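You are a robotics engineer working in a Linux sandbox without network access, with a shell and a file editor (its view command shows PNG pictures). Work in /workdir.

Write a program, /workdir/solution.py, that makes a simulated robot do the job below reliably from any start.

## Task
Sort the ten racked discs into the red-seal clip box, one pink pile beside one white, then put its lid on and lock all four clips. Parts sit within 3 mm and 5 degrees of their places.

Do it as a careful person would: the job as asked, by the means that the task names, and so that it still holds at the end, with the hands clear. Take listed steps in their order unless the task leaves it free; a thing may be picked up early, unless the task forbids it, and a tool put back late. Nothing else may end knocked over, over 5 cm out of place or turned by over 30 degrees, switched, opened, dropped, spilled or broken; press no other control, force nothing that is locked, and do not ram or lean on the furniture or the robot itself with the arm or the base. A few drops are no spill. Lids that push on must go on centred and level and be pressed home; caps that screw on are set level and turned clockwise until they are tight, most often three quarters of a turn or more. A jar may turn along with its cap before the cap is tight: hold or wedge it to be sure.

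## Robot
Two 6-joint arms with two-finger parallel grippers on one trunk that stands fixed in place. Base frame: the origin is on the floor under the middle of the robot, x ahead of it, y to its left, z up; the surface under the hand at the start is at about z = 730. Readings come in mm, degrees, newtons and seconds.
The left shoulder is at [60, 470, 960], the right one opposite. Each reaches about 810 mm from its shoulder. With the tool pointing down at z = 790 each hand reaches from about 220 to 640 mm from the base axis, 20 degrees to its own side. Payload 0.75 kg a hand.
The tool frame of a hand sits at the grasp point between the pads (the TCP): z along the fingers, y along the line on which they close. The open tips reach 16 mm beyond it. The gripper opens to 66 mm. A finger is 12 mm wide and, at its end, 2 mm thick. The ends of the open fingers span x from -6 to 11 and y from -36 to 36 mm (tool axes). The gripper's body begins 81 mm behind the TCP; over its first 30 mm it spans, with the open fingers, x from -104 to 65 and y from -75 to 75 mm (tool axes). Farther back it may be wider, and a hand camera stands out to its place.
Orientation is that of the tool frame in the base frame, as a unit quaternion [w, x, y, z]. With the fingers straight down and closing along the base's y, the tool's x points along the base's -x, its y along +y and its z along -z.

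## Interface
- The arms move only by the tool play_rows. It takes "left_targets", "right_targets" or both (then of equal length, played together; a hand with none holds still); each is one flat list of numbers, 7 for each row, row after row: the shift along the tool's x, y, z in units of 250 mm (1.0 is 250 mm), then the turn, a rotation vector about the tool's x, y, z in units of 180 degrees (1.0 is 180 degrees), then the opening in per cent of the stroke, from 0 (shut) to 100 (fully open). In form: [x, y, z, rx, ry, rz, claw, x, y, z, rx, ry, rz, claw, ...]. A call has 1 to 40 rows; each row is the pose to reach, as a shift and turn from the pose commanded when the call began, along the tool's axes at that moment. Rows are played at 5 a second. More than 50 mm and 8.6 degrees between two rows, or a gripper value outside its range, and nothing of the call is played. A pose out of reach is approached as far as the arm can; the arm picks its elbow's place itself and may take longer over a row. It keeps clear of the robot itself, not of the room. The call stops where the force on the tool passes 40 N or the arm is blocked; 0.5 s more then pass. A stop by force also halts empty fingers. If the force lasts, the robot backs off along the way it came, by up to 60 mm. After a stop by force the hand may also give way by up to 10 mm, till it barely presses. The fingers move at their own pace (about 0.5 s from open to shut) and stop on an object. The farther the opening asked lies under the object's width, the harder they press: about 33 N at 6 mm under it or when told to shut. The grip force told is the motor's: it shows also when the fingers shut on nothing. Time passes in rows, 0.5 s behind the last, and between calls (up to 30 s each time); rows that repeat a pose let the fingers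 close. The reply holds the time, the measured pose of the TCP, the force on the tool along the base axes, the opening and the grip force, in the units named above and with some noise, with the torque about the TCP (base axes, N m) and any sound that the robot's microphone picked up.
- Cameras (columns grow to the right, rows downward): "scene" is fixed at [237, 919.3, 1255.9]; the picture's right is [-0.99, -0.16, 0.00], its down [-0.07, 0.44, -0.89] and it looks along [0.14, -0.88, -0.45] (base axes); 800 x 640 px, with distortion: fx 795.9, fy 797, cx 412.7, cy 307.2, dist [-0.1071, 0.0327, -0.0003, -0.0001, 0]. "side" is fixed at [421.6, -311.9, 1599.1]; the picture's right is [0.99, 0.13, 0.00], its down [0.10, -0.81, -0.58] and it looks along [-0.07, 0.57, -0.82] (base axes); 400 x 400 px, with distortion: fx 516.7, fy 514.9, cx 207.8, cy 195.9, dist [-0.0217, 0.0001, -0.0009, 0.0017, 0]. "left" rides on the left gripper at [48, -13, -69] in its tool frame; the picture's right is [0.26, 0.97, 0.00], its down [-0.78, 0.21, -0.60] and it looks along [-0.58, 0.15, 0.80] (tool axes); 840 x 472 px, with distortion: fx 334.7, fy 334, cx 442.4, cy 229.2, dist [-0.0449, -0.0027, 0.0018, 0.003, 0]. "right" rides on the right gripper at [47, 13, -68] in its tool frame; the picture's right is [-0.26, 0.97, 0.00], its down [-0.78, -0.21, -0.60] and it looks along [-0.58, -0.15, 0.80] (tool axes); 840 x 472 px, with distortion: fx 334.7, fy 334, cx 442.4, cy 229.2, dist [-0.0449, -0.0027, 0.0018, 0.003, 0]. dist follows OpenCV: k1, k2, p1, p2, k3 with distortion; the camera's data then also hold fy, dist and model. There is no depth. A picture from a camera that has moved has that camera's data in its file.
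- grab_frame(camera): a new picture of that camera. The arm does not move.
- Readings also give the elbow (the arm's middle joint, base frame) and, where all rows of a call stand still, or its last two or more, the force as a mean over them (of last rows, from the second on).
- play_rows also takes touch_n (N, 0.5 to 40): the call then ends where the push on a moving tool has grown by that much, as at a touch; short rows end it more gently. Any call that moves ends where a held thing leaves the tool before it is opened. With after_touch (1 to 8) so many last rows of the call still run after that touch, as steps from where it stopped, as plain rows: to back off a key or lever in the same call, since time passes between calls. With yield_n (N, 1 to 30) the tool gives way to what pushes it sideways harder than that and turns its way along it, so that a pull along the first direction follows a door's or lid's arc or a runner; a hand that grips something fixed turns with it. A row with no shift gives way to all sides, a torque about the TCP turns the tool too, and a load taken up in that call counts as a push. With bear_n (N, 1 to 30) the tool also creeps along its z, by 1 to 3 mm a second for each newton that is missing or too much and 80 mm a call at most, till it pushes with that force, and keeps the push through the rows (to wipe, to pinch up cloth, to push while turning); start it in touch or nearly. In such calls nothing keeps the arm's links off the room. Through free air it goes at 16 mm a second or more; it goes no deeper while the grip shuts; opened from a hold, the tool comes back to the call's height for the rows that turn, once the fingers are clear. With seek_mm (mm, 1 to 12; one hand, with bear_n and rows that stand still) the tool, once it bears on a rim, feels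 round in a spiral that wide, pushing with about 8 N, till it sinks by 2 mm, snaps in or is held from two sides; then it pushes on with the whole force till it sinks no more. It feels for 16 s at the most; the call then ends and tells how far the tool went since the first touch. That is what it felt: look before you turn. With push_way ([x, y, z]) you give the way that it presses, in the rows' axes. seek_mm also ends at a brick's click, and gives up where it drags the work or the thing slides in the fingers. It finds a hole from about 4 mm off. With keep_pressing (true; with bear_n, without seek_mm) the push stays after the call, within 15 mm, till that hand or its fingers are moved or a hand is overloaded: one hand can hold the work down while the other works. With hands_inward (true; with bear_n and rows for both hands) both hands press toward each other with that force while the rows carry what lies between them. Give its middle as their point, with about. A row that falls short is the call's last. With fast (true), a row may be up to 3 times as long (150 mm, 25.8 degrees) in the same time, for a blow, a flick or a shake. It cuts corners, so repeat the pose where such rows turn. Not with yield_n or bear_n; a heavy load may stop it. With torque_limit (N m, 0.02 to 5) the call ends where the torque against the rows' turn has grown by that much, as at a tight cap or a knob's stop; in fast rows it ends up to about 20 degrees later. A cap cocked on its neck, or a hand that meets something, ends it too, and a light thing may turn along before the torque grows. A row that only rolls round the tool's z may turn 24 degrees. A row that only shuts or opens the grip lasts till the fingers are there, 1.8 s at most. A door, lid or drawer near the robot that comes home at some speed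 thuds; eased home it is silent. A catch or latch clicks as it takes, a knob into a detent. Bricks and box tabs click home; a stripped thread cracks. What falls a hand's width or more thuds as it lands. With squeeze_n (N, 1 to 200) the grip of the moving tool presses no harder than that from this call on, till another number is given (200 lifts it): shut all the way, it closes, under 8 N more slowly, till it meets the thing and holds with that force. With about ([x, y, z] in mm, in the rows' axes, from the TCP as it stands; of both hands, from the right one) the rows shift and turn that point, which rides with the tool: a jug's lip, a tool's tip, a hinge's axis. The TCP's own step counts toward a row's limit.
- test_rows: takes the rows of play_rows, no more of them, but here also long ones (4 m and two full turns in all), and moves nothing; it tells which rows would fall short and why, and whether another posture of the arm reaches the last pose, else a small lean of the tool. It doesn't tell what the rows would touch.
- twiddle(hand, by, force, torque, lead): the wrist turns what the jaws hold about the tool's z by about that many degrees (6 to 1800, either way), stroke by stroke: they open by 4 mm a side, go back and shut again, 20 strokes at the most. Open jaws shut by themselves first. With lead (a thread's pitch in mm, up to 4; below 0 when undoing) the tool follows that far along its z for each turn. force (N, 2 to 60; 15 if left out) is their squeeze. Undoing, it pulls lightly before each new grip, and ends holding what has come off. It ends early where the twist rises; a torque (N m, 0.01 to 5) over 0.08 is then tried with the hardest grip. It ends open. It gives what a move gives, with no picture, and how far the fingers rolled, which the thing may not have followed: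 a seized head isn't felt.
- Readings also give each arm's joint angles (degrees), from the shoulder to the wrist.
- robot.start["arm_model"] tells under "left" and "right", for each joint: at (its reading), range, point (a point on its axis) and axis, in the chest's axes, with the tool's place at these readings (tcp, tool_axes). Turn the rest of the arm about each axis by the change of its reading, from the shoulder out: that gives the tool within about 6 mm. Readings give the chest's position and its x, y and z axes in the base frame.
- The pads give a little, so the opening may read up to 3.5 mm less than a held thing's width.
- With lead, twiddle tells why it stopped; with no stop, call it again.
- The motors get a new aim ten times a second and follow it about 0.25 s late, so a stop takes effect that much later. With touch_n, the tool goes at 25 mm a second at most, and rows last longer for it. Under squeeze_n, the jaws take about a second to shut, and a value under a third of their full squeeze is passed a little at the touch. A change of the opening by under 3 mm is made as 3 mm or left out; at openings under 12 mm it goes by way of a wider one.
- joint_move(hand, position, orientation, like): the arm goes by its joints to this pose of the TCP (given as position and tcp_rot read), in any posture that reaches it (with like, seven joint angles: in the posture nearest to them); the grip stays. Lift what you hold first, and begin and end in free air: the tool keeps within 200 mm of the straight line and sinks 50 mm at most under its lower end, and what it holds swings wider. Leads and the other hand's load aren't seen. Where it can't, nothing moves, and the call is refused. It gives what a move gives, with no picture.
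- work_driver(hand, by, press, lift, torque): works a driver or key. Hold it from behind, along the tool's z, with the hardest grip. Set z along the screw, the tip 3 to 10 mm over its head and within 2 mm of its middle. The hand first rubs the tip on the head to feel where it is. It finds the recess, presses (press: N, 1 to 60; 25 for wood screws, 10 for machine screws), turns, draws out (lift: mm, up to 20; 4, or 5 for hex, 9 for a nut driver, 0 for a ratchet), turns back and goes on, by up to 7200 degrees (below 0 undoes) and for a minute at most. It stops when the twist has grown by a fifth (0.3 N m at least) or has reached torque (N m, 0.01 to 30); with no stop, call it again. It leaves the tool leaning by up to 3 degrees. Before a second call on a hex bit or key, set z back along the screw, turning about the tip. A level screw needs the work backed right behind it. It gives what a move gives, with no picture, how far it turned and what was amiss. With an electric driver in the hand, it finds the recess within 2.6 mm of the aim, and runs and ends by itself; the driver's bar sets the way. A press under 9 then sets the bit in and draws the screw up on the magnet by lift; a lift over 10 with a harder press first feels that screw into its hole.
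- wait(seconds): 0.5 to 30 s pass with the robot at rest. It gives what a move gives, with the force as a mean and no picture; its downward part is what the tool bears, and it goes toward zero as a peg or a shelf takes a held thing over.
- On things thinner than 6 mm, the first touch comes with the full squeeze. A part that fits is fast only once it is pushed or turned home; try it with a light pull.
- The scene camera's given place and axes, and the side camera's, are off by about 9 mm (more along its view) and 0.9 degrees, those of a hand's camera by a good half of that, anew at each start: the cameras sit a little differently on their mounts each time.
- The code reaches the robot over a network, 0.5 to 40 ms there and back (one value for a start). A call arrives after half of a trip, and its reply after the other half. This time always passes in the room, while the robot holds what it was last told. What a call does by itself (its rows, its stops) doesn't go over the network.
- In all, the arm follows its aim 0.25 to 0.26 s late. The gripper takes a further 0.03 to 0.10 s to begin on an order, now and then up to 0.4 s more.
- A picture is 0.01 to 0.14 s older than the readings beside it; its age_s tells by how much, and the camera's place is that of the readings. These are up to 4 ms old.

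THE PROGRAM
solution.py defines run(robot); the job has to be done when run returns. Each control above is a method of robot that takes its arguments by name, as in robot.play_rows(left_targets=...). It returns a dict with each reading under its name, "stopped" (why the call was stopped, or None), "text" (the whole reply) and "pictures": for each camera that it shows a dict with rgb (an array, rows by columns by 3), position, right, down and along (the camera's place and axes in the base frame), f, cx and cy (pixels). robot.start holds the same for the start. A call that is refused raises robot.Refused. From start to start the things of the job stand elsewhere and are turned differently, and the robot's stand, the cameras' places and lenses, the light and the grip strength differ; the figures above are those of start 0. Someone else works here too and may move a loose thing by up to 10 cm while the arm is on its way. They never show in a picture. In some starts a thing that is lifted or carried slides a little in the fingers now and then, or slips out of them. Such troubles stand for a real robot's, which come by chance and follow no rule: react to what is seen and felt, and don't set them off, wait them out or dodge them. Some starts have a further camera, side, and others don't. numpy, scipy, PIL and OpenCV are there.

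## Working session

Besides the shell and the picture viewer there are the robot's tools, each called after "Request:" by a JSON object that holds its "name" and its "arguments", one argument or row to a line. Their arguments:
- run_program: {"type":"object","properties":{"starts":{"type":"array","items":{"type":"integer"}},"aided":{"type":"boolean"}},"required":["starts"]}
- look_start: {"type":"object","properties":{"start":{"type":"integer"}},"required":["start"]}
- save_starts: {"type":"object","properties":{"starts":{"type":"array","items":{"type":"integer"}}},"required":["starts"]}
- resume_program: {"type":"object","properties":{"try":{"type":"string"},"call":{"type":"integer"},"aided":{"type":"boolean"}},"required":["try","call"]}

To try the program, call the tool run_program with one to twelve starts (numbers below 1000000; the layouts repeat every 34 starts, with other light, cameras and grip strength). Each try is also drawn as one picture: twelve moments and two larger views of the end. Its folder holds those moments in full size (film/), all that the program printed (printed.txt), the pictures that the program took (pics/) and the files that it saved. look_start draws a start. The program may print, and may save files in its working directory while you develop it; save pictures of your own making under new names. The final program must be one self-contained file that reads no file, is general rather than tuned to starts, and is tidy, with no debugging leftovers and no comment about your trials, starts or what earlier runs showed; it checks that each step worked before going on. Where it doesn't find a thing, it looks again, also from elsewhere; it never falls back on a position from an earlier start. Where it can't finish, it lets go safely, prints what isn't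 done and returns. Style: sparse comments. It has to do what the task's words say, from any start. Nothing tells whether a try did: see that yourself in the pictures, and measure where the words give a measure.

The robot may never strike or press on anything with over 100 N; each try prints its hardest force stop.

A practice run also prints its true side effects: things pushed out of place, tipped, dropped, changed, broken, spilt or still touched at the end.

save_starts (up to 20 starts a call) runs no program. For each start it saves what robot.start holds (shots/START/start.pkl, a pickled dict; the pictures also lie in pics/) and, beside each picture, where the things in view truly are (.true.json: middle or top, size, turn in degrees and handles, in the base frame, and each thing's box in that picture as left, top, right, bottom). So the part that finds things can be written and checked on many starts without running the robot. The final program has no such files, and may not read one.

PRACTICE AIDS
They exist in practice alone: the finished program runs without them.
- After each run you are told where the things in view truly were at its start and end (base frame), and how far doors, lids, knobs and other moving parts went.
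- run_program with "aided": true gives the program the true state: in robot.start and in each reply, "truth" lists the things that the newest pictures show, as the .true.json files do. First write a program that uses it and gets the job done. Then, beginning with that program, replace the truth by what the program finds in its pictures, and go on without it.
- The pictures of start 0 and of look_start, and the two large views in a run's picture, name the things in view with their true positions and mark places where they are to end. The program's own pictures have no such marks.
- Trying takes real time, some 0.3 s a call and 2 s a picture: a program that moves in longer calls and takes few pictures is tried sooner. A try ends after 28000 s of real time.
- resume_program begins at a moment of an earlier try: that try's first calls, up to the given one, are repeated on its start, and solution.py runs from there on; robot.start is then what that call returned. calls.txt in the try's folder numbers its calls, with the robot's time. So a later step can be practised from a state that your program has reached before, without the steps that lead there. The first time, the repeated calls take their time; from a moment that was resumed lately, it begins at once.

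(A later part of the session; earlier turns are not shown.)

```bash
cd /workdir; cat dev/src/50_robot.py
```

```text
# ------------------------------------------------------- moving and looking

class Body:
    """Moves the arms and takes pictures, keeping the world estimate up to date."""

    def __init__(self, robot):
        self.robot = robot
        self.arms = {side: Arm(side, robot.start) for side in SIDES}
        self.world = World(self.arms, View("scene", robot.start["pictures"]["scene"]))
        self.parked = set()
        self.clicks = self.snaps = 0
        self.lost = True

    def take(self, reply):
        self.clicks += reply["text"].count("click")
        self.snaps += reply["text"].count("snap")
        for arm in self.arms.values():
            before = arm.joints
            arm.read(reply)
            self.world.travelled(arm, arm.joints - before)

    def send(self, arm, commands, openings, pressing=False):
        """Plays joint commands; raises Trouble if the arm was stopped or fell short."""
        self.parked.discard(arm)
        try:
            reply = self.robot.play_rows(**{arm.side + "_targets": arm.rows(commands, openings)})
        except self.robot.Refused as refusal:
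            raise Trouble(f"a move was refused ({refusal})") from None
        self.take(reply)
        arm.command, arm.asked = commands[-1], openings[-1]
        if "left the tool" in (reply["stopped"] or ""):
            self.lose(self.held(arm))
        resting = arm.joints - arm.lags(arm.joints).mean(0)
        length, angle = gap(arm.forward(resting), arm.forward(arm.command))
        if reply["stopped"] or "out of reach" in reply["text"] or (not pressing and (length > 22 or angle > 7)):
            arm.command, arm.in_step = arm.joints if reply["stopped"] else resting, False
            raise Trouble(f"the {arm.side} arm did not get there ({reply['stopped'] or 'it fell short'})")

    def push(self, arm, commands, openings):
        """Plays commands that lie beyond what the tool touches."""
        rows = [(q, opening) for a, b, opening in zip([arm.command, *commands], commands, openings)
                for q in dense(arm, [a, b])]
        self.send(arm, *zip(*rows), pressing=True)

    def lift_off(self, arm, poses):
        """Ends a press briskly, and goes on through these poses."""
        commands = [arm.bearing(T, 0 * Z) for T in (arm.pose, *poses)]
        self.push(arm, [0.4 * arm.command + 0.6 * commands[0], *commands[1:]], [arm.asked] * len(commands))

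    def resync(self, arm):
        """In free air, gives an absolute command, so that later rows start from a known pose."""
        command = arm.joints - arm.lags(arm.joints).mean(0)
        T = arm.forward(command)
        x, y, z, w = Rotation.from_matrix(T[:3, :3]).as_quat().tolist()
        try:
            self.take(self.robot.joint_move(hand=arm.side, position=T[:3, 3].tolist(), orientation=[w, x, y, z]))
        except self.robot.Refused:
            return
        arm.command, arm.in_step = command, True

    def follow(self, arm, path, opening=None, rest=1):
        """Leads an arm along a path of readings."""
        commands = arm.commands(path)
        commands = dense(arm, [arm.command] + commands) + commands[-1:] * rest
        for i in range(0, len(commands), 40):
            part = commands[i:i + 40]
            self.send(arm, part, [arm.asked if opening is None else opening] * len(part))

    def straight(self, arm, *goals, step=12.0, **options):
        """Moves the tool straight through true poses, step mm a row."""
        path = []
        for start, goal in zip((arm.pose, *goals), goals):
            length, angle = gap(start, goal)
            n = int(max(1, np.ceil(length / step), np.ceil(angle / min(6, step / 2))))
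            path += [arm.aim(blend(start, goal, i / n)) for i in range(1, n + 1)]
        if any(abs(b - a).max() > 35 or b[2] < 5 for a, b in zip([arm.joints] + path, path)):
            raise Trouble("a straight move is out of the arm's reach")
        self.follow(arm, path, **options)

    def rise(self, arm, height, **options):
        """Lifts the tool straight up, or a little inward where the arm is nearly stretched."""
        self.straight(arm, lifted(arm, arm.pose, height, 0.15 * arm.stretched), **options)

    def nudge(self, arm, goal, within=0.6, tries=3):
        """Brings the tool to a true pose nearby, in free air, learning the joints' lag on the way."""
        for _ in range(tries):
            before, wanted = arm.joints, arm.aim(goal)
            if norm(apply(arm.pose, TIP) - apply(goal, TIP)) < within and gap(arm.pose, goal)[1] < min(within, 0.6):
                return
            self.straight(arm, goal, step=6, rest=2)
            miss = np.clip(arm.joints - wanted, -0.6, 0.6) * (abs(wanted - before) > 0.03)
            share = np.where(wanted > before, [[0.8], [0.2]], [[0.2], [0.8]])
            arm.trim = np.clip(arm.trim + share * miss, -1.2, 1.2)

    def grip(self, arm, opening, rows=3):
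        self.send(arm, [arm.command] * rows, [opening] * rows)

    def held(self, arm):
        return next((t for t in (self.world.disc, self.world.lid) if t.parent is arm), None)

    def lose(self, thing):
        """Notes that a thing has slipped out of the fingers."""
        world = self.world
        if thing is world.disc:
            world.drop_disc()
        elif thing is world.lid:
            world.place(thing, level(*thing.pose[:2, 3], thing.height, heading(thing.pose)), 10 * RESTING)
            self.lost = True

    def room(self, arm, skip=()):
        return Room(self.world, skip, self.held(arm))

    def travel(self, arm, goal, opening=None):
        """Takes the tool to a true pose round whatever is in the way, the other arm parked."""
        for other in self.arms.values():
            if other is not arm:
                self.park(other)
        self.go(arm, goal, opening)

    def go(self, arm, goal, opening=None):
        if not arm.in_step:
            self.resync(arm)
        wide = max(arm.opening, opening or 0)
        path = route(arm, self.room(arm), arm.aim(goal), wide)
        last = path[-1] - path[-2]
        self.follow(arm, path[:-1] + [path[-1] - share * last for share in (0.4, 0.12, 0)], opening, rest=2)

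    def park(self, arm):
        if arm not in self.parked:
            self.go(arm, shift(250, arm.shoulder[1], 1080) @ DOWN)
            self.parked.add(arm)

    def picture(self, name):
        view = View(name, self.robot.grab_frame(camera=name)["pictures"][name])
        self.world.predict(view)
        for arm in self.arms.values():
            to_camera = inv(view.pose) @ arm.pose
            for hull, sign in itertools.product(FINGER_HULLS, (1, -1)):
                view.hide(apply(to_camera, (hull + arm.opening / 2 * Y) * (1, sign, 1)))
            if arm.side != name:
                for solid in PALM:
                    view.hide(apply(to_camera, solid.points))
                joints = (arm.shoulder - 100 * Z, arm.shoulder, arm.elbow(arm.joints), apply(arm.pose, -HAND * Z))
                for ends in zip(joints, joints[1:]):
                    view.hide(apply(inv(view.pose), np.vstack([end + grid(*[(-35, 35)] * 3) for end in ends])))
        return view


def dense(arm, commands):
    """Fills in commands so that no row is too long; the first is left out."""
    out = []
    for a, b in zip(commands, commands[1:]):
        length, angle = gap(arm.forward(a), arm.forward(b))
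        n = int(max(1, np.ceil(length / 44), np.ceil(angle / 7.8)))
        out += [b] if n == 1 else dense(arm, [a + (b - a) * i / n for i in range(n + 1)])
    return out
```

```bash
cd /workdir; sed -n 1,400p dev/src/60_job.py
```

```text
# ------------------------------------------------------------------- grips

BITE = 18.0
PICKING, LOOSE, LOWERING, PINCHING = 20.0, 9.0, 28.0, 26.0
FLAP_ARC = ((12, -12), (9.5, -14), (7, -15.5), (5, -16.5), (3, -17.5), (1, -18))
LEANING = np.array([2.2, 1.2, 0.8, 2.0, 0.01, 1.5])
CLIP_TRIES = 4
SURVEY = (("left", 430, 230), ("left", 440, 60), ("left", 360, 20), ("left", 360, 200),
          ("right", 430, -70), ("right", 400, 50))
SLIDES = sorted(grid((-37, -30, -22, -12, -5, 0, 5, 12, 22, 30, 37), (-18, 0, 18), (0,)), key=norm)[1:]
PICKS = list(itertools.product((0, 180), range(-70, 71, 10)))
PILE_END = {"pink": 0, "white": 180}


def disc_grip(D, flip, lean):
    return D @ spin(0, 0, flip) @ spin(0, lean, 0) @ up(DISC_R - BITE) @ DOWN @ shift(*-TIP)


def leaning(pile, way, tilt):
    """The frame at the top of a disc that stands on the pile's edge, by the end wall if way is 0.

    Its z runs down the disc, and its y out of the upper face.
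    """
    return pile @ spin(0, 0, way) @ shift(DISC_R - 0.8, 0, 0) @ spin(0, -tilt, 0) @ up(2 * DISC_R) @ spin(0, 0, -90) @ DOWN


def disc_release(pile, height, way, tilt, flip):
    return (pile @ shift(-0.15 * height, 0, height + 1.5) @ inv(pile)
            @ leaning(pile, way, tilt) @ up(DISC_R) @ spin(0, 0, flip))


def letting_down(pile, slope, way, tilt, flip, opening=LOWERING, bite=8):
    """The tool's pose at which the disc's top rests on the lower finger at this slope."""
    top = pose(leaning(pile, way, tilt)[:3, :3], leaning(pile, way, 90 - slope)[:3, 3])
    return top @ shift(0, opening / 2 + 1, bite) @ spin(0, 0, flip) @ shift(*-TIP)


def lid_grip(end, side, flip, lean):
    """A pinch across a corner of the lid's ridge, in the lid's frame, with the outer finger the lower."""
    corner = level(72.8 * end, 45.3 * side, 4.8 * abs(np.sin(np.radians(lean))) - 2.0, np.degrees(np.arctan2(side, end)))
    return corner @ spin(0, 7, 0) @ spin(0, 0, flip) @ DOWN @ spin(0, lean, 0) @ shift(*-TIP)


def hooked(corner, height, pull):
    """The lid over its seat, with the held corner at this height and the opposite one bearing on the rim."""
    far, rise = -np.r_[corner * (LID - 7), 0], (height + 4) / 2
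    tilt = np.degrees([-rise / (2 * far[1]), rise / (2 * far[0]), 0])
    return shift(*far + (*pull * corner, -4)) @ spin(*tilt) @ shift(*-far)


def straddle(k, outer, inner, along, flip, lean):
    """The tool's pose in the lid's frame, and its opening, with one tip on the lid and one on flap k.

    The tips' places are measured outward from the flap's hinge.
    """
    out, down = outer[0] - inner, -2 - outer[1]
    middle = shift(HINGE[k % 2] + inner + out / 2, along, -2 - down / 2)
    roll = spin(0, np.degrees(np.arctan2(down, out)), 0) @ up(4.8 * abs(np.sin(np.radians(lean))))
    tool = spin(0, 0, flip) @ DOWN @ spin(0, lean, 0) @ shift(*-TIP)
    return spin(0, 0, 90 * k) @ middle @ roll @ tool, np.hypot(out, down)


# --------------------------------------------------------------------- job

class Job(Body):
    """The job as a series of steps, each chosen from the state that the last one left."""

    def __init__(self, robot):
        super().__init__(robot)
        self.uncalibrated = list(self.arms.values())
        self.counts = {"pink": 0, "white": 0}
        self.astray = []
        self.open_clips = {0, 1, 2, 3}
        self.tries = [0] * 4
        self.lid_on = self.inspected = False
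        self.last = self.arms["left"]

    def next_step(self):
        world = self.world
        if self.uncalibrated:
            return self.calibrate
        if self.lost:
            return self.survey
        if isinstance(world.disc.parent, Arm):
            return self.lay_disc
        if world.racked:
            return self.next_disc
        if isinstance(world.lid.parent, Arm):
            return self.lay_lid
        if not self.lid_on:
            return self.pick_lid
        if any(self.tries[k] < CLIP_TRIES for k in self.open_clips):
            return self.lock_clip
        return None if self.inspected else self.inspect

    def progress(self):
        return sum(self.counts.values()) + self.lid_on - len(self.open_clips)

    def work(self):
        best, idle, troubles = self.progress(), 0, 0
        while self.next_step() and idle < 24 and troubles < 9:
            try:
                self.next_step()()
            except Trouble as trouble:
                print("Trying again:", trouble)
                troubles += 1
                self.withdraw()
            idle += 1
            if self.progress() > best:
                best, idle, troubles = self.progress(), 0, 0
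            for arm in self.arms.values():
                arm.whim = 3.0 * troubles
        self.finish()

    def finish(self):
        for arm in sorted(self.arms.values(), key=lambda arm: not self.held(arm)):
            for step in (self.set_down, self.park):
                with contextlib.suppress(Trouble):
                    step(arm)
        missing = 2 * len(SLOTS) - sum(self.counts.values())
        if missing:
            print(f"Not done: {missing} of the discs are not on their piles.")
        for colour in self.astray:
            print(f"Perhaps not done: the {colour} pile was not seen lying in its place.")
        if not self.lid_on:
            print("Not done: the lid is not on the box.")
        if self.open_clips:
            print(f"Not done: {len(self.open_clips)} of the clips are not locked.")

    def set_down(self, arm):
        """Lowers what the hand still holds to a free spot on the table and lets it go."""
        held, options = self.held(arm), []
        if not held:
            return
        for x, y, yaw, flip in grid(range(260, 561, 60), range(-300, 481, 60), range(0, 360, 90), (0, 180)):
            spot = level(x, y, TABLE, yaw)
            T = (spot @ up(10) if held.kind == "lid" else disc_release(spot, 2, 0, 40, flip)) @ inv(held.local)
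            options.append((0, [T, up(70) @ T], T))
        best = choose(arm, self.room(arm), options, PINCHING, need=1, ample=2)
        if not best:
            raise Trouble("there is no free spot on the table")
        self.travel(arm, up(70) @ best[1])
        self.straight(arm, best[1], step=6)
        self.grip(arm, PINCHING)
        self.world.place(held, held.pose)
        self.rise(arm, 70)

    def withdraw(self):
        world = self.world
        for arm in self.arms.values():
            if arm.pose[2, 3] < 950:
                with contextlib.suppress(Trouble):
                    self.rise(arm, 50, step=10)
        if not isinstance(world.disc.parent, Arm):
            world.drop_disc()

    # Finding things

    def calibrate(self):
        """Finds how a hand's camera sits, from its own fingers against the wall."""
        arm = self.uncalibrated[0]
        best = 0, arm.given_mount
        for y, tilt, roll in ((300, 35, 0), (200, 45, 30), (380, 25, -30)):
            self.go(arm, shift(380, y * np.sign(arm.shoulder[1]), 1050) @ DOWN @ spin(0, -tilt, 0) @ spin(0, 0, roll))
            shots = []
            for opening in (22, 44, 66):
                self.grip(arm, opening, 4)
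                shots.append((View(arm.side, self.robot.grab_frame(camera=arm.side)["pictures"][arm.side]), arm.opening))
            mount, share = fit_mount(shots, arm.given_mount)
            best = max(best, (share, mount), key=lambda fit: fit[0])
            if share > 0.92:
                break
        self.world.place(self.world.cameras[arm.side], best[1], parent=arm)
        self.uncalibrated.remove(arm)

    def look(self, arm):
        """Takes a picture, and seeks what is no longer in its place. Returns the things seen."""
        world, view = self.world, self.picture(arm.side)
        held = self.held(arm)
        if held:
            world.doubt(held, 0.03 * SLIDING[held.kind])
        seen = world.update(view)
        if held is world.lid and held not in seen and world.follow_slide(view, held):
            seen.append(held)
        if held is world.disc and world.box in seen:
            self.watch_disc()
        for thing in (world.lid, *world.racks, world.box):
            if thing.parent is None and thing.tracked:
                if thing not in seen and self.seek(view, thing):
                    seen.append(thing)
                thing.misses = 0 if thing in seen else thing.misses + (thing.visible >= 40)
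        world.read_colours(view, seen)
        self.view = view
        return seen

    def watch_disc(self):
        """The hand sees its disc edge on, so it takes the scene camera to show a slide in the fingers."""
        world, T = self.world, self.world.disc.pose
        if abs(unit(world.cameras["scene"].pose[:3, 3] - T[:3, 3]) @ T[:3, 1]) > 0.25:
            view = self.picture("scene")
            if len(world.update(view, world.loose)) >= 2:
                world.follow_slide(view, world.disc)

    def seek(self, view, thing):
        """Looks for a thing near its last place and, in a survey, all over the table."""
        world = self.world
        if thing.local is None:
            return (thing is world.lid or world.lid.local is not None) and world.find(view, thing)
        if (thing.visible >= 50 or self.lost) and world.find(view, thing, thing.pose):
            return True
        if self.lost and thing is world.lid and not self.lid_on:
            return any(world.find(view, thing, height=TABLE + z) for z in (LID_ON_TABLE, LID_ON_BLOCK, LID_ON_BOX))
        return self.lost and thing.misses >= 2 and world.find(view, thing)

    def viewpoint(self, arm, target, distance, R, opening, tried=()):
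        """A free pose, turned about as by R, from which the hand's camera looks down on the target."""
        world, options = self.world, []
        aside = -0.6 * np.sign(world.lid.local[1, 3]) if world.lid.parent is arm else 0
        for tilt, yaw in itertools.product(grid(*[(-30, -15, 0, 15, 30)] * 2, (0,)), range(0, 360, 30)):
            T = sighting(turn(tilt) @ turn(yaw * Z) @ R, world.cameras[arm.side].local, target, distance, aside)
            slant = np.degrees(np.arccos(np.clip(-T[2, 2], -1, 1)))
            cost = norm(tilt) / 10 + min(yaw, 360 - yaw) / 10 + max(slant - 15, 0) / 4
            options.append((cost + 15 * sum(gap(T, old)[1] < 45 for old in tried), [T], T))
        best = choose(arm, self.room(arm), options, max(arm.opening, opening or 0), need=8, ample=20)

    def survey(self):
        """Looks over the whole table with both hands."""
        world, seen = self.world, set()
        wanted = {world.box, world.lid, *(disc.rack for disc in world.racked)}
        wanted = {thing for thing in wanted if thing.parent is None and thing.tracked}
        for distance, yaw in ((420, 0), (360, 30), (450, -30)):
            for side, x, y in SURVEY:
                arm = self.arms[side]
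                opening = None if self.held(arm) else STROKE
                T = self.viewpoint(arm, (x, y, TABLE), distance, turn(yaw * Z) @ DOWN[:3, :3], opening)
                if T is not None:
                    self.travel(arm, T, opening)
                    now = self.look(arm)
                    seen.update(now)
                    if world.block_pose is None and world.lid in now:
                        world.find_wall(self.view)
            if all(thing in seen and thing.misses < 2 for thing in wanted):
                break
        else:
            raise Trouble("not everything was found on the table")
        self.lost = False
        if world.block_pose is None:
            world.block_pose = world.lid.pose @ up(-LID_ON_BLOCK)
            if not world.wall_score:
                world.place(world.wall, shift(world.lid.pose[0, 3] + 75, 0, TABLE))

    def sight(self, arm, thing, R, opening=None):
        """Looks at a thing from above with the tool turned about as by R; if need be, from other places."""
        tried = []
        for distance in (220, 290, 360, 260):
            target = thing.pose[:3, 3] + (BOX[2] if thing is self.world.box else 0) * Z
            T = self.viewpoint(arm, target, distance, R, opening, tried)
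            if T is not None:
                tried.append(T)
                self.travel(arm, T, opening)
                seen = self.look(arm)
                if thing in seen and thing.count >= 35:
                    return seen
        self.lost = True
        raise Trouble(f"the {thing.kind} is not where it was")

    def arrive(self, arm, goal, thing, opening=None, sign=None):
        """Travels to goal(), over a thing, and makes sure that the thing, or a sign of it, is still there."""
        aimed = goal()
        self.travel(arm, aimed, opening)
        if (sign or thing) not in self.look(arm):
            self.sight(arm, thing, aimed[:3, :3])
            if gap(aimed, goal())[0] < 15:
                self.travel(arm, goal())
                self.look(arm)
        if gap(aimed, goal())[0] >= 15:
            raise Trouble(f"the {thing.kind} has moved")

    def approach(self, arm, goal, heights, wanted=()):
        """Comes down to goal(0) in stages, and corrects the aim from a picture at each."""
        for height in heights:
            self.straight(arm, goal(height), step=10)
            self.nudge(arm, goal(height), within=1.2, tries=2)
            aimed, seen = goal(height), self.look(arm)
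            count, visible = (sum(thing.count for thing in wanted), sum(thing.visible for thing in wanted))
            if not set(wanted) & set(seen) and count < 0.8 * visible:
                raise Trouble(f"the {wanted[0].kind} was lost from sight")
            if gap(aimed, goal(height))[0] > 8:
                raise Trouble("the aim has shifted")
        self.nudge(arm, goal(heights[-1]))

    # Making room

    def least_move(self, thing, reachable):
        """A short move of a thing over the table after which reachable() holds."""
        start = thing.local
        for needed in SLIDES:
            move = needed + 4 * unit(needed)
            thing.local = shift(*move) @ start
            allowed = (thing is self.world.lid or norm(thing.slid + move) < 45) and not crowded(self.world, thing)
            thing.local = shift(*needed) @ start
            helps = allowed and reachable()
            thing.local = start
            if helps:
                return move
        raise Trouble(f"no arm reaches far enough at the {thing.kind}")

    def check_move(self, arm, thing, move):
        """Lifts the hand off a thing that it has moved, and sees how far it went."""
        start = thing.pose
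        self.rise(arm, 55, step=9)
        self.world.place(thing, shift(*move) @ start, 6 * RESTING)
        self.sight(arm, thing, arm.pose[:3, :3])
        thing.slid += thing.pose[:3, 3] - start[:3, 3]

    def drag(self, arm, disc, plan):
        """Draws a rack along by one of its discs, to where the others are within reach."""
        world, rack = self.world, disc.rack
        move = self.least_move(rack, lambda: self.plan_pick(arm, Room(world), disc, [plan]) and self.within_reach(rack))
        self.reach_disc(arm, disc, plan)
        with contextlib.suppress(Trouble):
            self.grip(arm, 0, 4)
            self.straight(arm, shift(*move + Z) @ arm.pose, step=3, rest=2)
        self.grip(arm, PICKING)
        world.drop_disc()
        self.check_move(arm, rack, move)

    def slide(self, thing, reachable):
        """Slides a thing, by both fingertips on its top, to where reachable() holds."""
        world, move = self.world, self.least_move(thing, reachable)
        spots = [(0, 0, -2)] if thing is world.lid else [(0, y, RACK[2]) for y in (-18, 18, -54, 54)]
        grips = [level(*spot, yaw) @ DOWN @ shift(*-TIP) for spot in spots for yaw in range(0, 360, 30)]
        options = [(0, [thing.pose @ G, shift(*move) @ thing.pose @ G, up(45) @ thing.pose @ G], G) for G in grips]
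        room = Room(world, [thing, *(t for t in world.loose if t.parent is thing)])
        choices = [(*best, arm) for arm in self.arms.values() if (best := choose(arm, room, options, 40))]
        if not choices:
            raise Trouble(f"no arm reaches the {thing.kind}")
        _, grip, arm = min(choices, key=lambda choice: choice[0])
        self.arrive(arm, lambda: up(45) @ thing.pose @ grip, thing, 40)
        start, force = thing.pose, -10 * Z + 4 * unit(move)
        self.straight(arm, start @ grip, step=6)
        commands = [arm.bearing(shift(*share * move) @ start @ grip, force) for share in np.linspace(0, 1, 10)]
        self.push(arm, commands, [40] * len(commands))
        self.check_move(arm, thing, move)

    # Discs

    def pile_frame(self, colour):
        """The frame on top of a pile, with x toward its end of the box."""
        return spin(0, 0, PILE_END[colour]) @ shift(PILE_X, 0, BOX_FLOOR + DISC_PITCH * self.counts[colour])

    def plan_pick(self, arm, room, disc, plans=PICKS):
        options, seated, drawn = [], disc.drawn(0), up(45) @ disc.drawn(30)
        for plan in plans:
            G = disc_grip(seated, *plan)
            options.append((abs(plan[1]) / 15 + max(abs(plan[1]) - 40, 0) / 6, [G, up(75) @ G, disc_grip(drawn, *plan)], plan))
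        return choose(arm, room, options, PICKING, need=3)

    def plan_lay(self, arm, colour, held):
        pile, options = self.world.box.pose @ self.pile_frame(colour), []
        for plan in itertools.product((0, -15, 15, -30, 30), range(0, 41, 8), (0, 180)):
            poses = [disc_release(pile, h, *plan) @ inv(held) for h in (75, 0)]
            poses += [letting_down(pile, slope, *plan) for slope in (63 - plan[1], 16)]
            options.append((abs(plan[0]) / 3 + abs(plan[1] - 26) / 6, poses, plan))
        return choose(arm, Room(self.world), options, (2, 6, LOWERING, LOWERING), need=2, ample=7)

    def plan_discs(self):
        """The best way to each racked disc that is within reach, as (cost, arm, disc, plan), the easiest first."""
        world, choices, room = self.world, [], Room(self.world)
        lays = {(arm, colour): self.plan_lay(arm, colour, shift(*TIP + (DISC_R - BITE) * Z))
                for arm in self.arms.values() for colour in self.counts}
        for disc in world.racked:
            ways = []
            for arm in self.arms.values():
                pick, lay = self.plan_pick(arm, room, disc), lays[arm, disc.colour]
                if pick:
                    ways.append((pick[0] + (lay[0] if lay else 30) + 4 * (arm is not self.last), arm, disc, pick[1]))
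            choices += sorted(ways, key=lambda way: way[0])[:1]
        return sorted(choices, key=lambda choice: choice[0])

    def within_reach(self, rack):
        room = Room(self.world)
        return all(any(self.plan_pick(arm, room, disc) for arm in self.arms.values())
                   for disc in self.world.racked if disc.rack is rack)

    def take_disc(self, arm):
        self.grip(arm, 0, 4)
        centre = (inv(arm.pose) @ self.world.disc.pose)[:3, 3] * (1, 0, 1)
        self.world.place(self.world.disc, shift(*centre), (1.5, 0.4, 1.0, 0.6, 0.01, 0.6), arm)

    def reach_disc(self, arm, disc, plan):
        """Brings the open fingers to either side of a racked disc."""
        world = self.world
        self.last, world.current = arm, disc
        world.place(world.disc, disc.seat, (1.5, 1, 0.5, 1.5, 0.01, 0.8), disc.rack)

        def goal(height=75):
```

```bash
cd /workdir; sed -n 400,760p dev/src/60_job.py
```

```text
        def goal(height=75):
            tip = apply(disc_grip(world.disc.pose, *plan), TIP) + height * Z
            return pose(disc_grip(disc.drawn(0), *plan)[:3, :3], tip) @ shift(*-TIP)

        self.arrive(arm, goal, disc.rack, PICKING, world.disc)
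        self.approach(arm, goal, (28, 0), [world.disc, disc.rack])

    def next_disc(self):
        """Picks the easiest disc, but keeps one in each rack till last, to draw the rack along by if need be."""
        racked, choices = self.world.racked, [choice[1:] for choice in self.plan_discs()]
        for i, (arm, disc, plan) in enumerate(choices):
            spare = any(other.rack is disc.rack for _, other, _ in choices[:i])
            if spare or sum(other.rack is disc.rack for other in racked) == 1:
                return self.pick_disc(arm, disc, plan)
        if choices:
            return self.drag(*choices[0])
        return self.slide(racked[0].rack, lambda: self.within_reach(racked[0].rack))

    def pick_disc(self, arm, disc, plan):
        world = self.world
        self.reach_disc(arm, disc, plan)
        self.take_disc(arm)
        world.racked.remove(disc)
        hold = inv(disc.drawn(0)) @ arm.pose
        self.straight(arm, *[disc.drawn(height) @ hold for height in (5, 10, 15, 21, 30)], step=10, rest=0)
        self.rise(arm, 45, step=20, rest=2)
        if world.disc not in self.look(arm) and arm.opening < 0.1:
            world.racked.append(disc)
            world.drop_disc()
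            raise Trouble("the fingers came up empty")

    def hand_over(self, giver):
        """Passes the disc to the other hand, in the air between the two."""
        world, choices = self.world, []
        taker = next(arm for arm in self.arms.values() if arm is not giver)
        sign, room = np.sign(giver.shoulder[1]), Room(world)
        held = shift(*world.disc.local[:3, 3])
        for y, yaw in itertools.product((-40, 0, 40), (-15, 0, 15)):
            centre = level(360, y, 930, 90 + yaw)
            gives = [(0, [T], T) for T in (centre @ spin(0, 60 * sign, 0) @ spin(0, 0, flip) @ DOWN @ inv(held)
                                           for flip in (0, 180))]
            takes = [(0, [G, G @ up(-70)], G) for G in (disc_grip(centre, 0, -60 * sign),
                                                        disc_grip(centre, 180, 60 * sign))]
            give, take = choose(giver, room, gives, 26), choose(taker, room, takes, 30)
            if give and take:
                choices.append((give[0] + take[0], give[1], take[1]))
        if not choices:
            raise Trouble("the hands cannot meet")
        _, give, take = min(choices, key=lambda choice: choice[0])
        grip = inv(give @ world.disc.local) @ take
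        self.travel(giver, give)
        self.look(giver)

        def goal(back):
            return world.disc.pose @ grip @ up(-back)

        self.go(taker, goal(70), 30)
        self.look(taker)
        self.approach(taker, goal, (30, 0), [world.disc])
        self.take_disc(taker)
        self.grip(giver, 26)
        self.straight(giver, giver.pose @ up(-60), step=12)
        self.look(taker)

    def lay_disc(self):
        world = self.world
        arm, colour = world.disc.parent, world.current.colour
        best = self.plan_lay(arm, colour, world.disc.local)
        if not best:
            return self.hand_over(arm)

        def goal(height=75):
            return disc_release(world.box.pose @ self.pile_frame(colour), height, *best[1]) @ inv(world.disc.local)

        self.arrive(arm, goal, world.box)
        if world.current.colour != colour:
            return
        self.approach(arm, goal, (20, 0), [world.box, *world.piles.values()])
        R, (way, tilt, flip) = arm.pose[:3, :3], best[1]
        pile = world.box.pose @ self.pile_frame(colour)
        aside = shift(np.clip(TIP[0] - world.disc.local[0, 3], -4, 4), 0, 0)
        rise = DISC_PITCH * (max(self.counts.values()) - self.counts[colour])
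        slopes = np.linspace(74 - tilt, np.degrees(np.arcsin((13 + rise) / (2 * DISC_R))), 6)
        top = self.pile_frame(colour) @ up(DISC_T / 2) @ spin(90, 0, 0)
        self.grip(arm, LOOSE, 2)
        self.counts[colour] += 1
        world.place(world.disc, inv(world.box.pose) @ leaning(pile, way, 90 - slopes[-1]) @ up(DISC_R), LEANING, world.box)
        with contextlib.suppress(Trouble):
            # The fingers open wide only once they are away from the end wall.
            self.straight(arm, letting_down(pile, slopes[0], way, tilt, flip, LOOSE, 14) @ aside, step=6, rest=0)
            self.straight(arm, *[letting_down(pile, slope, way, tilt, flip) @ aside for slope in slopes[1:]],
                          step=6, opening=LOWERING)
            self.steer_disc(arm, pile @ spin(0, 0, way))
        world.drop_disc()
        world.place(world.piles[colour], top, (3, 0.2, 3, 0.2, 0.01, 0.2), world.box)
        back = arm.pose @ up(-14)
        self.straight(arm, back, step=5, rest=0)
        self.straight(arm, lifted(arm, back, 60, 0.15 * arm.stretched), step=20)
        self.check_piles(arm, R)

    def check_piles(self, arm, R):
        """Looks into the box, from several sides if need be, and notes the piles that are not in their places."""
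        world = self.world
        self.astray = [colour for colour, count in self.counts.items() if count]
        for yaw in (0, 50, -50):
            self.sight(arm, world.box, turn(yaw * Z) @ R, STROKE)
            self.astray = [c for c in self.astray if world.piles[c].count < 10 or world.piles[c].share < 0.35]
            if not self.astray:
                return

    def steer_disc(self, arm, pile):
        """Rolls a disc that leans on the finger along the end wall, till it is over the middle of its pile."""
        world = self.world
        pile = inv(world.box.pose) @ pile
        for _ in range(3):
            if arm.stretched or world.disc not in self.look(arm):
                return
            frame = world.box.pose @ pile
            disc, finger = ((inv(frame) @ T)[1, 3] for T in (world.disc.pose, arm.pose @ shift(*TIP)))
            move = np.clip(-2 * disc, 2 * (disc - finger - 6), 2 * (disc - finger + 6))
            if abs(disc) < 0.7 or move * disc > -0.5:
                return
            self.straight(arm, shift(*move * frame[:3, 1]) @ arm.pose, step=2, rest=2)
            world.place(world.disc, shift(*move / 2 * pile[:3, 1]) @ world.disc.local, 0.6 * LEANING, world.box)

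    # Lid

    def lid_seat(self, half_turn):
        return self.world.box.pose @ spin(0, 0, half_turn) @ up(LID_ON_BOX)

    def lid_misfit(self):
        """How far the lid's highest corner lies above its seat."""
        corners = grid((-1, 1), (-1, 1), (0,)) * (*LID - 5, 1)
        return apply(self.world.lid.pose, corners)[:, 2].max() - TABLE - LID_ON_BOX

    def plan_seating(self, arm, room, held):
        corner, options = np.sign(apply(inv(held), TIP)[:2]), []
        for half_turn in (0, 180):
            low, high = (self.lid_seat(half_turn) @ hooked(corner, h, 0) @ inv(held) for h in (3, 20))
            options.append((0, [low, high, up(35) @ high], (half_turn, corner)))
        return choose(arm, room, options, PINCHING)

    def plan_lid(self, arm):
        world, options = self.world, []
        rooms = Room(world, [world.lid, world.box]), Room(world, [world.lid])
        for plan in itertools.product((1, -1), (1, -1), (90, -90), range(-30, 31, 10)):
            grip = lid_grip(*plan)
            cost = abs(plan[3]) / 3 + 8 * (inv(grip)[1, 3] * arm.given_mount[1, 3] > 0)
            G = world.lid.pose @ grip
            pick = choose(arm, rooms[int(world.lid.height < TABLE + BOX[2])], [(cost, [G, up(50) @ G], 0)], PINCHING)
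            lay = pick and self.plan_seating(arm, rooms[0], inv(grip))
            if lay:
                options.append((pick[0] + lay[0], arm, plan))
        return options

    def pick_lid(self):
        world = self.world
        options = [option for arm in self.arms.values() for option in self.plan_lid(arm)]
        if not options:
            raise Trouble("no arm reaches both the lid and the box")
        _, arm, plan = min(options, key=lambda option: option[0])

        def goal(height=50):
            return up(height) @ world.lid.pose @ lid_grip(*plan)

        self.arrive(arm, goal, world.lid, PINCHING)
        self.approach(arm, goal, (24, 9), [world.lid])
        for height in (5, 2, 0):
            self.nudge(arm, goal(height), within=0.3, tries=1)
        self.send(arm, [arm.command] * 6, [23, 20, 17, 0, 0, 0])
        if not 8 < arm.opening < 20:
            self.grip(arm, PINCHING)
            raise Trouble("the fingers missed the lid's ridge")
        if world.lid.height == TABLE + LID_ON_BLOCK:
            world.block_pose = world.lid.pose @ up(-LID_ON_BLOCK)
        self.lid_slides(arm)
        world.box.tracked = True
        self.rise(arm, 15, step=4, rest=0)
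        self.rise(arm, 40, step=10, rest=2)
        self.look(arm)

    def lid_slides(self, arm):
        """The lid is in the fingers, and may have turned about the pinch."""
        world = self.world
        local = inv(arm.pose) @ world.lid.pose
        world.place(world.lid, local, (0.3,) * 6, arm)
        A = adjoint(shift(*-TIP) @ local)
        world.cover[world.block[world.lid], world.block[world.lid]] += A @ np.diag(np.square((1.5, 0.8, 0.6, 4, 4, 3))) @ A.T

    def lay_lid(self):
        """Hooks the lid's far corner over the rim, draws it back against the box and lets the rest down."""
        world = self.world
        arm = world.lid.parent
        best = self.plan_seating(arm, Room(world, [world.box]), world.lid.local)
        if not best:
            raise Trouble("the box is out of the arm's reach")
        half_turn, corner = best[1]

        def goal(lift, height=20, pull=-3.5):
            return up(lift) @ self.lid_seat(half_turn) @ hooked(corner, height, pull) @ inv(world.lid.local)

        before = world.box.pose
        for yaw in (0, 40, -40, 80):
            seen = self.sight(arm, world.box, turn(yaw * Z) @ goal(0, 3)[:3, :3])
            if world.lid in seen and world.lid.share > 0.85:
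                break
            world.doubt(world.lid, 0.5 * SLIDING["lid"])
        if gap(before, world.box.pose)[0] > 10:
            raise Trouble("the box has moved")
        self.travel(arm, goal(35))
        self.look(arm)
        self.approach(arm, goal, (16,))
        self.snaps = 0
        for stage in ((8, 20, -3.5), (0, 20, -3.5), (0, 20, 3), (0, 12, 3.7), (0, 7, 4.2), (0, 3, 4.5)):
            self.straight(arm, goal(*stage), step=3)
            self.nudge(arm, goal(*stage), within=0.8, tries=1)
        self.grip(arm, PINCHING - 2)
        world.place(world.lid, self.lid_seat(half_turn) @ shift(*3.5 * corner, 1), (3, 3, 3, 2, 2, 2))
        world.doubt(world.box, 4 * RESTING)
        world.lid.height, world.box.tracked = TABLE + LID_ON_BOX, False
        for pile in world.piles.values():
            pile.tracked = False
        self.rise(arm, 40, step=8)
        if not self.lid_seated(arm) and not any(self.rub_lid(arm, radius) for radius in (4, 6)):
            raise Trouble("the lid is not seated")
        self.lid_on = True
        world.place(world.lid, level(*world.lid.pose[:2, 3], world.lid.height, heading(world.lid.pose)), RESTING)
        world.place(world.box, up(-LID_ON_BOX), parent=world.lid)

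    def lid_seated(self, arm):
        """The lid snaps as it drops over the rim, and then lies low and level."""
        for yaw in (0, 60):
            self.sight(arm, self.world.lid, turn(yaw * Z) @ arm.pose[:3, :3], STROKE)
        return self.lid_misfit() < (2.2 if self.snaps else 0.5)

    def rub_lid(self, arm, radius):
        """Circles a lid that rests on the rim under both fingertips. Returns whether that has seated it."""
        world = self.world
        grips = [level(0, 0, -1, yaw) @ DOWN @ shift(*-TIP) for yaw in (90, -90)]

        def middle():
            off = (heading(world.box.pose) - heading(world.lid.pose) + 90) % 180 - 90
            return level(*world.lid.pose[:2, 3], TABLE + LID_ON_BOX, heading(world.lid.pose)), np.clip(off, -4, 4)

        options = [(0, [middle()[0] @ G, up(45) @ middle()[0] @ G], G) for G in grips]
        best = choose(arm, Room(world, [world.lid, world.box]), options, 60)
        if not best or self.lid_misfit() > 9:
            return False
        self.arrive(arm, lambda: up(45) @ middle()[0] @ best[1], world.lid, 60)
        (L, off), angles = middle(), np.radians(np.arange(0, 720, 20))
        self.straight(arm, up(2) @ L @ best[1], step=6)
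        circles = [level(radius * np.cos(a), radius * np.sin(a), 0, off + 0.75 * radius * np.sin(2.5 * a)) for a in angles]
        for part in ([np.eye(4)] * 3, circles[:18], circles[18:] + [np.eye(4)] * 2):
            self.push(arm, [arm.bearing(L @ T @ best[1], -4 * Z) for T in part], [60] * len(part))
        self.rise(arm, 45, step=9)
        world.doubt(world.lid, (3, 3, 2, 1, 1, 2))
        return self.lid_seated(arm)

    # Clips

    def plan_clips(self):
        """Ways to lock the open clips, as (cost, arm, clip, plan). Only a first try may come close to the robot's base."""
        world, choices = self.world, []
        L, (roomy, tight) = world.lid.pose, (Room(world, [world.lid, world.box], pressing=p) for p in (True, False))
        for arm, k in itertools.product(self.arms.values(), (k for k in self.open_clips if self.tries[k] < CLIP_TRIES)):
            spread, options = FLAP_HALF[k % 2] - 22, []
            for plan in itertools.product((-48, -38), (0, -spread, spread), (90, -90), range(-40, 41, 10)):
                first, last = (straddle(k, outer, *plan)[0] for outer in (FLAP_ARC[0], FLAP_ARC[-1]))
                cost = (48 + plan[0]) / 10 + abs(plan[1]) / 8 + abs(plan[3]) / 5
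                options.append((cost, [L @ last @ up(-45), L @ last, L @ first, up(45) @ L @ first], plan))
            for cost, room in ((20 * self.tries[k], roomy), (20, tight))[:1 if self.tries[k] else 2]:
                if best := choose(arm, room, options, (50, 50, 62, 62)):
                    choices.append((best[0] + cost + 4 * (arm is not self.last), arm, k, best[1]))
                    break
        return choices

    def squeeze_flap(self, arm, k, plan):
        """One finger holds the lid down while the other folds the flap and squeezes it. Returns whether it clicked.

        The tips come on and off the lid briskly: while they merely graze it, the box may jump under the piles.
        """
        L, clicks = self.world.lid.pose, self.clicks
        outward = (L @ spin(0, 0, 90 * k))[:3, 0]

        def stage(outer, inner, press, height=0):
            grip, width = straddle(k, outer, inner, *plan[1:])
            return arm.bearing(up(height) @ L @ grip, -press * (Z + (12 - outer[0]) / 90 * outward)), width

        stages = [stage(FLAP_ARC[0], plan[0], press, height) for press, height in ((0, 16), (0, 7), (14, 0), (18, 0))]
        commands, widths = zip(*stages, *(stage(outer, plan[0], 20) for outer in FLAP_ARC[1:]))
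        with contextlib.suppress(Trouble):
            self.push(arm, commands + commands[-1:] * 2, [*widths, *widths[-1] - np.array([3, 6])])
            for depth, press in ((20, 22), (21.5, 24), (22.5, 25)):
                if self.clicks == clicks:
                    inner = 2 - np.sqrt(max(arm.opening, 32) ** 2 - (depth - 2) ** 2)
                    command = stage((2, -depth), inner, press)[0]
                    self.push(arm, [(arm.command + command) / 2] + [command] * 2, [arm.opening - 6.5] * 3)
        with contextlib.suppress(Trouble):
            self.push(arm, [arm.command], [max(arm.opening - 1.2, arm.asked)])
        return self.clicks > clicks

    def lock_clip(self):
        world, choices = self.world, self.plan_clips()
        if not choices:
            return self.slide(world.lid, self.plan_clips)
        _, arm, k, plan = min(choices, key=lambda choice: choice[0])
        self.last = arm
        grip, width = straddle(k, FLAP_ARC[0], *plan)

        def goal(height=45):
            return up(height) @ world.lid.pose @ grip

        self.arrive(arm, goal, world.lid, width)
        self.approach(arm, goal, (24,), [world.lid])
        self.tries[k] += 1
        self.inspected = False
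        world.doubt(world.lid, 4 * RESTING)
        if self.squeeze_flap(arm, k, plan):
            self.open_clips.remove(k)
        self.lift_off(arm, [arm.pose @ up(-back) for back in (10, 25, 45)])
        self.look(arm)
        if k in self.open_clips:
            raise Trouble("a clip did not click")

    def inspect(self):
        """Looks down on the box to see that no flap has sprung open again."""
        world, arm, hazes = self.world, self.last, {k: [] for k in range(4)}
        for yaw in (0, 60, -60, 120, -120):
            self.sight(arm, world.lid, turn(yaw * Z) @ DOWN[:3, :3], STROKE)
            for k, seen in hazes.items():
                haze = flap_haze(self.view, world.lid.pose, k, world.wall.pose)
                seen += [] if haze is None else [haze]
            if min(map(len, hazes.values())) >= 2:
                break
        for k, seen in hazes.items():
            if sum(haze > 0.18 for haze in seen) >= max(2, len(seen) / 2):
                self.open_clips.add(k)
                self.tries[k] = max(self.tries[k], CLIP_TRIES - 2)
        self.inspected = True


def run(robot):
    Job(robot).work()
```

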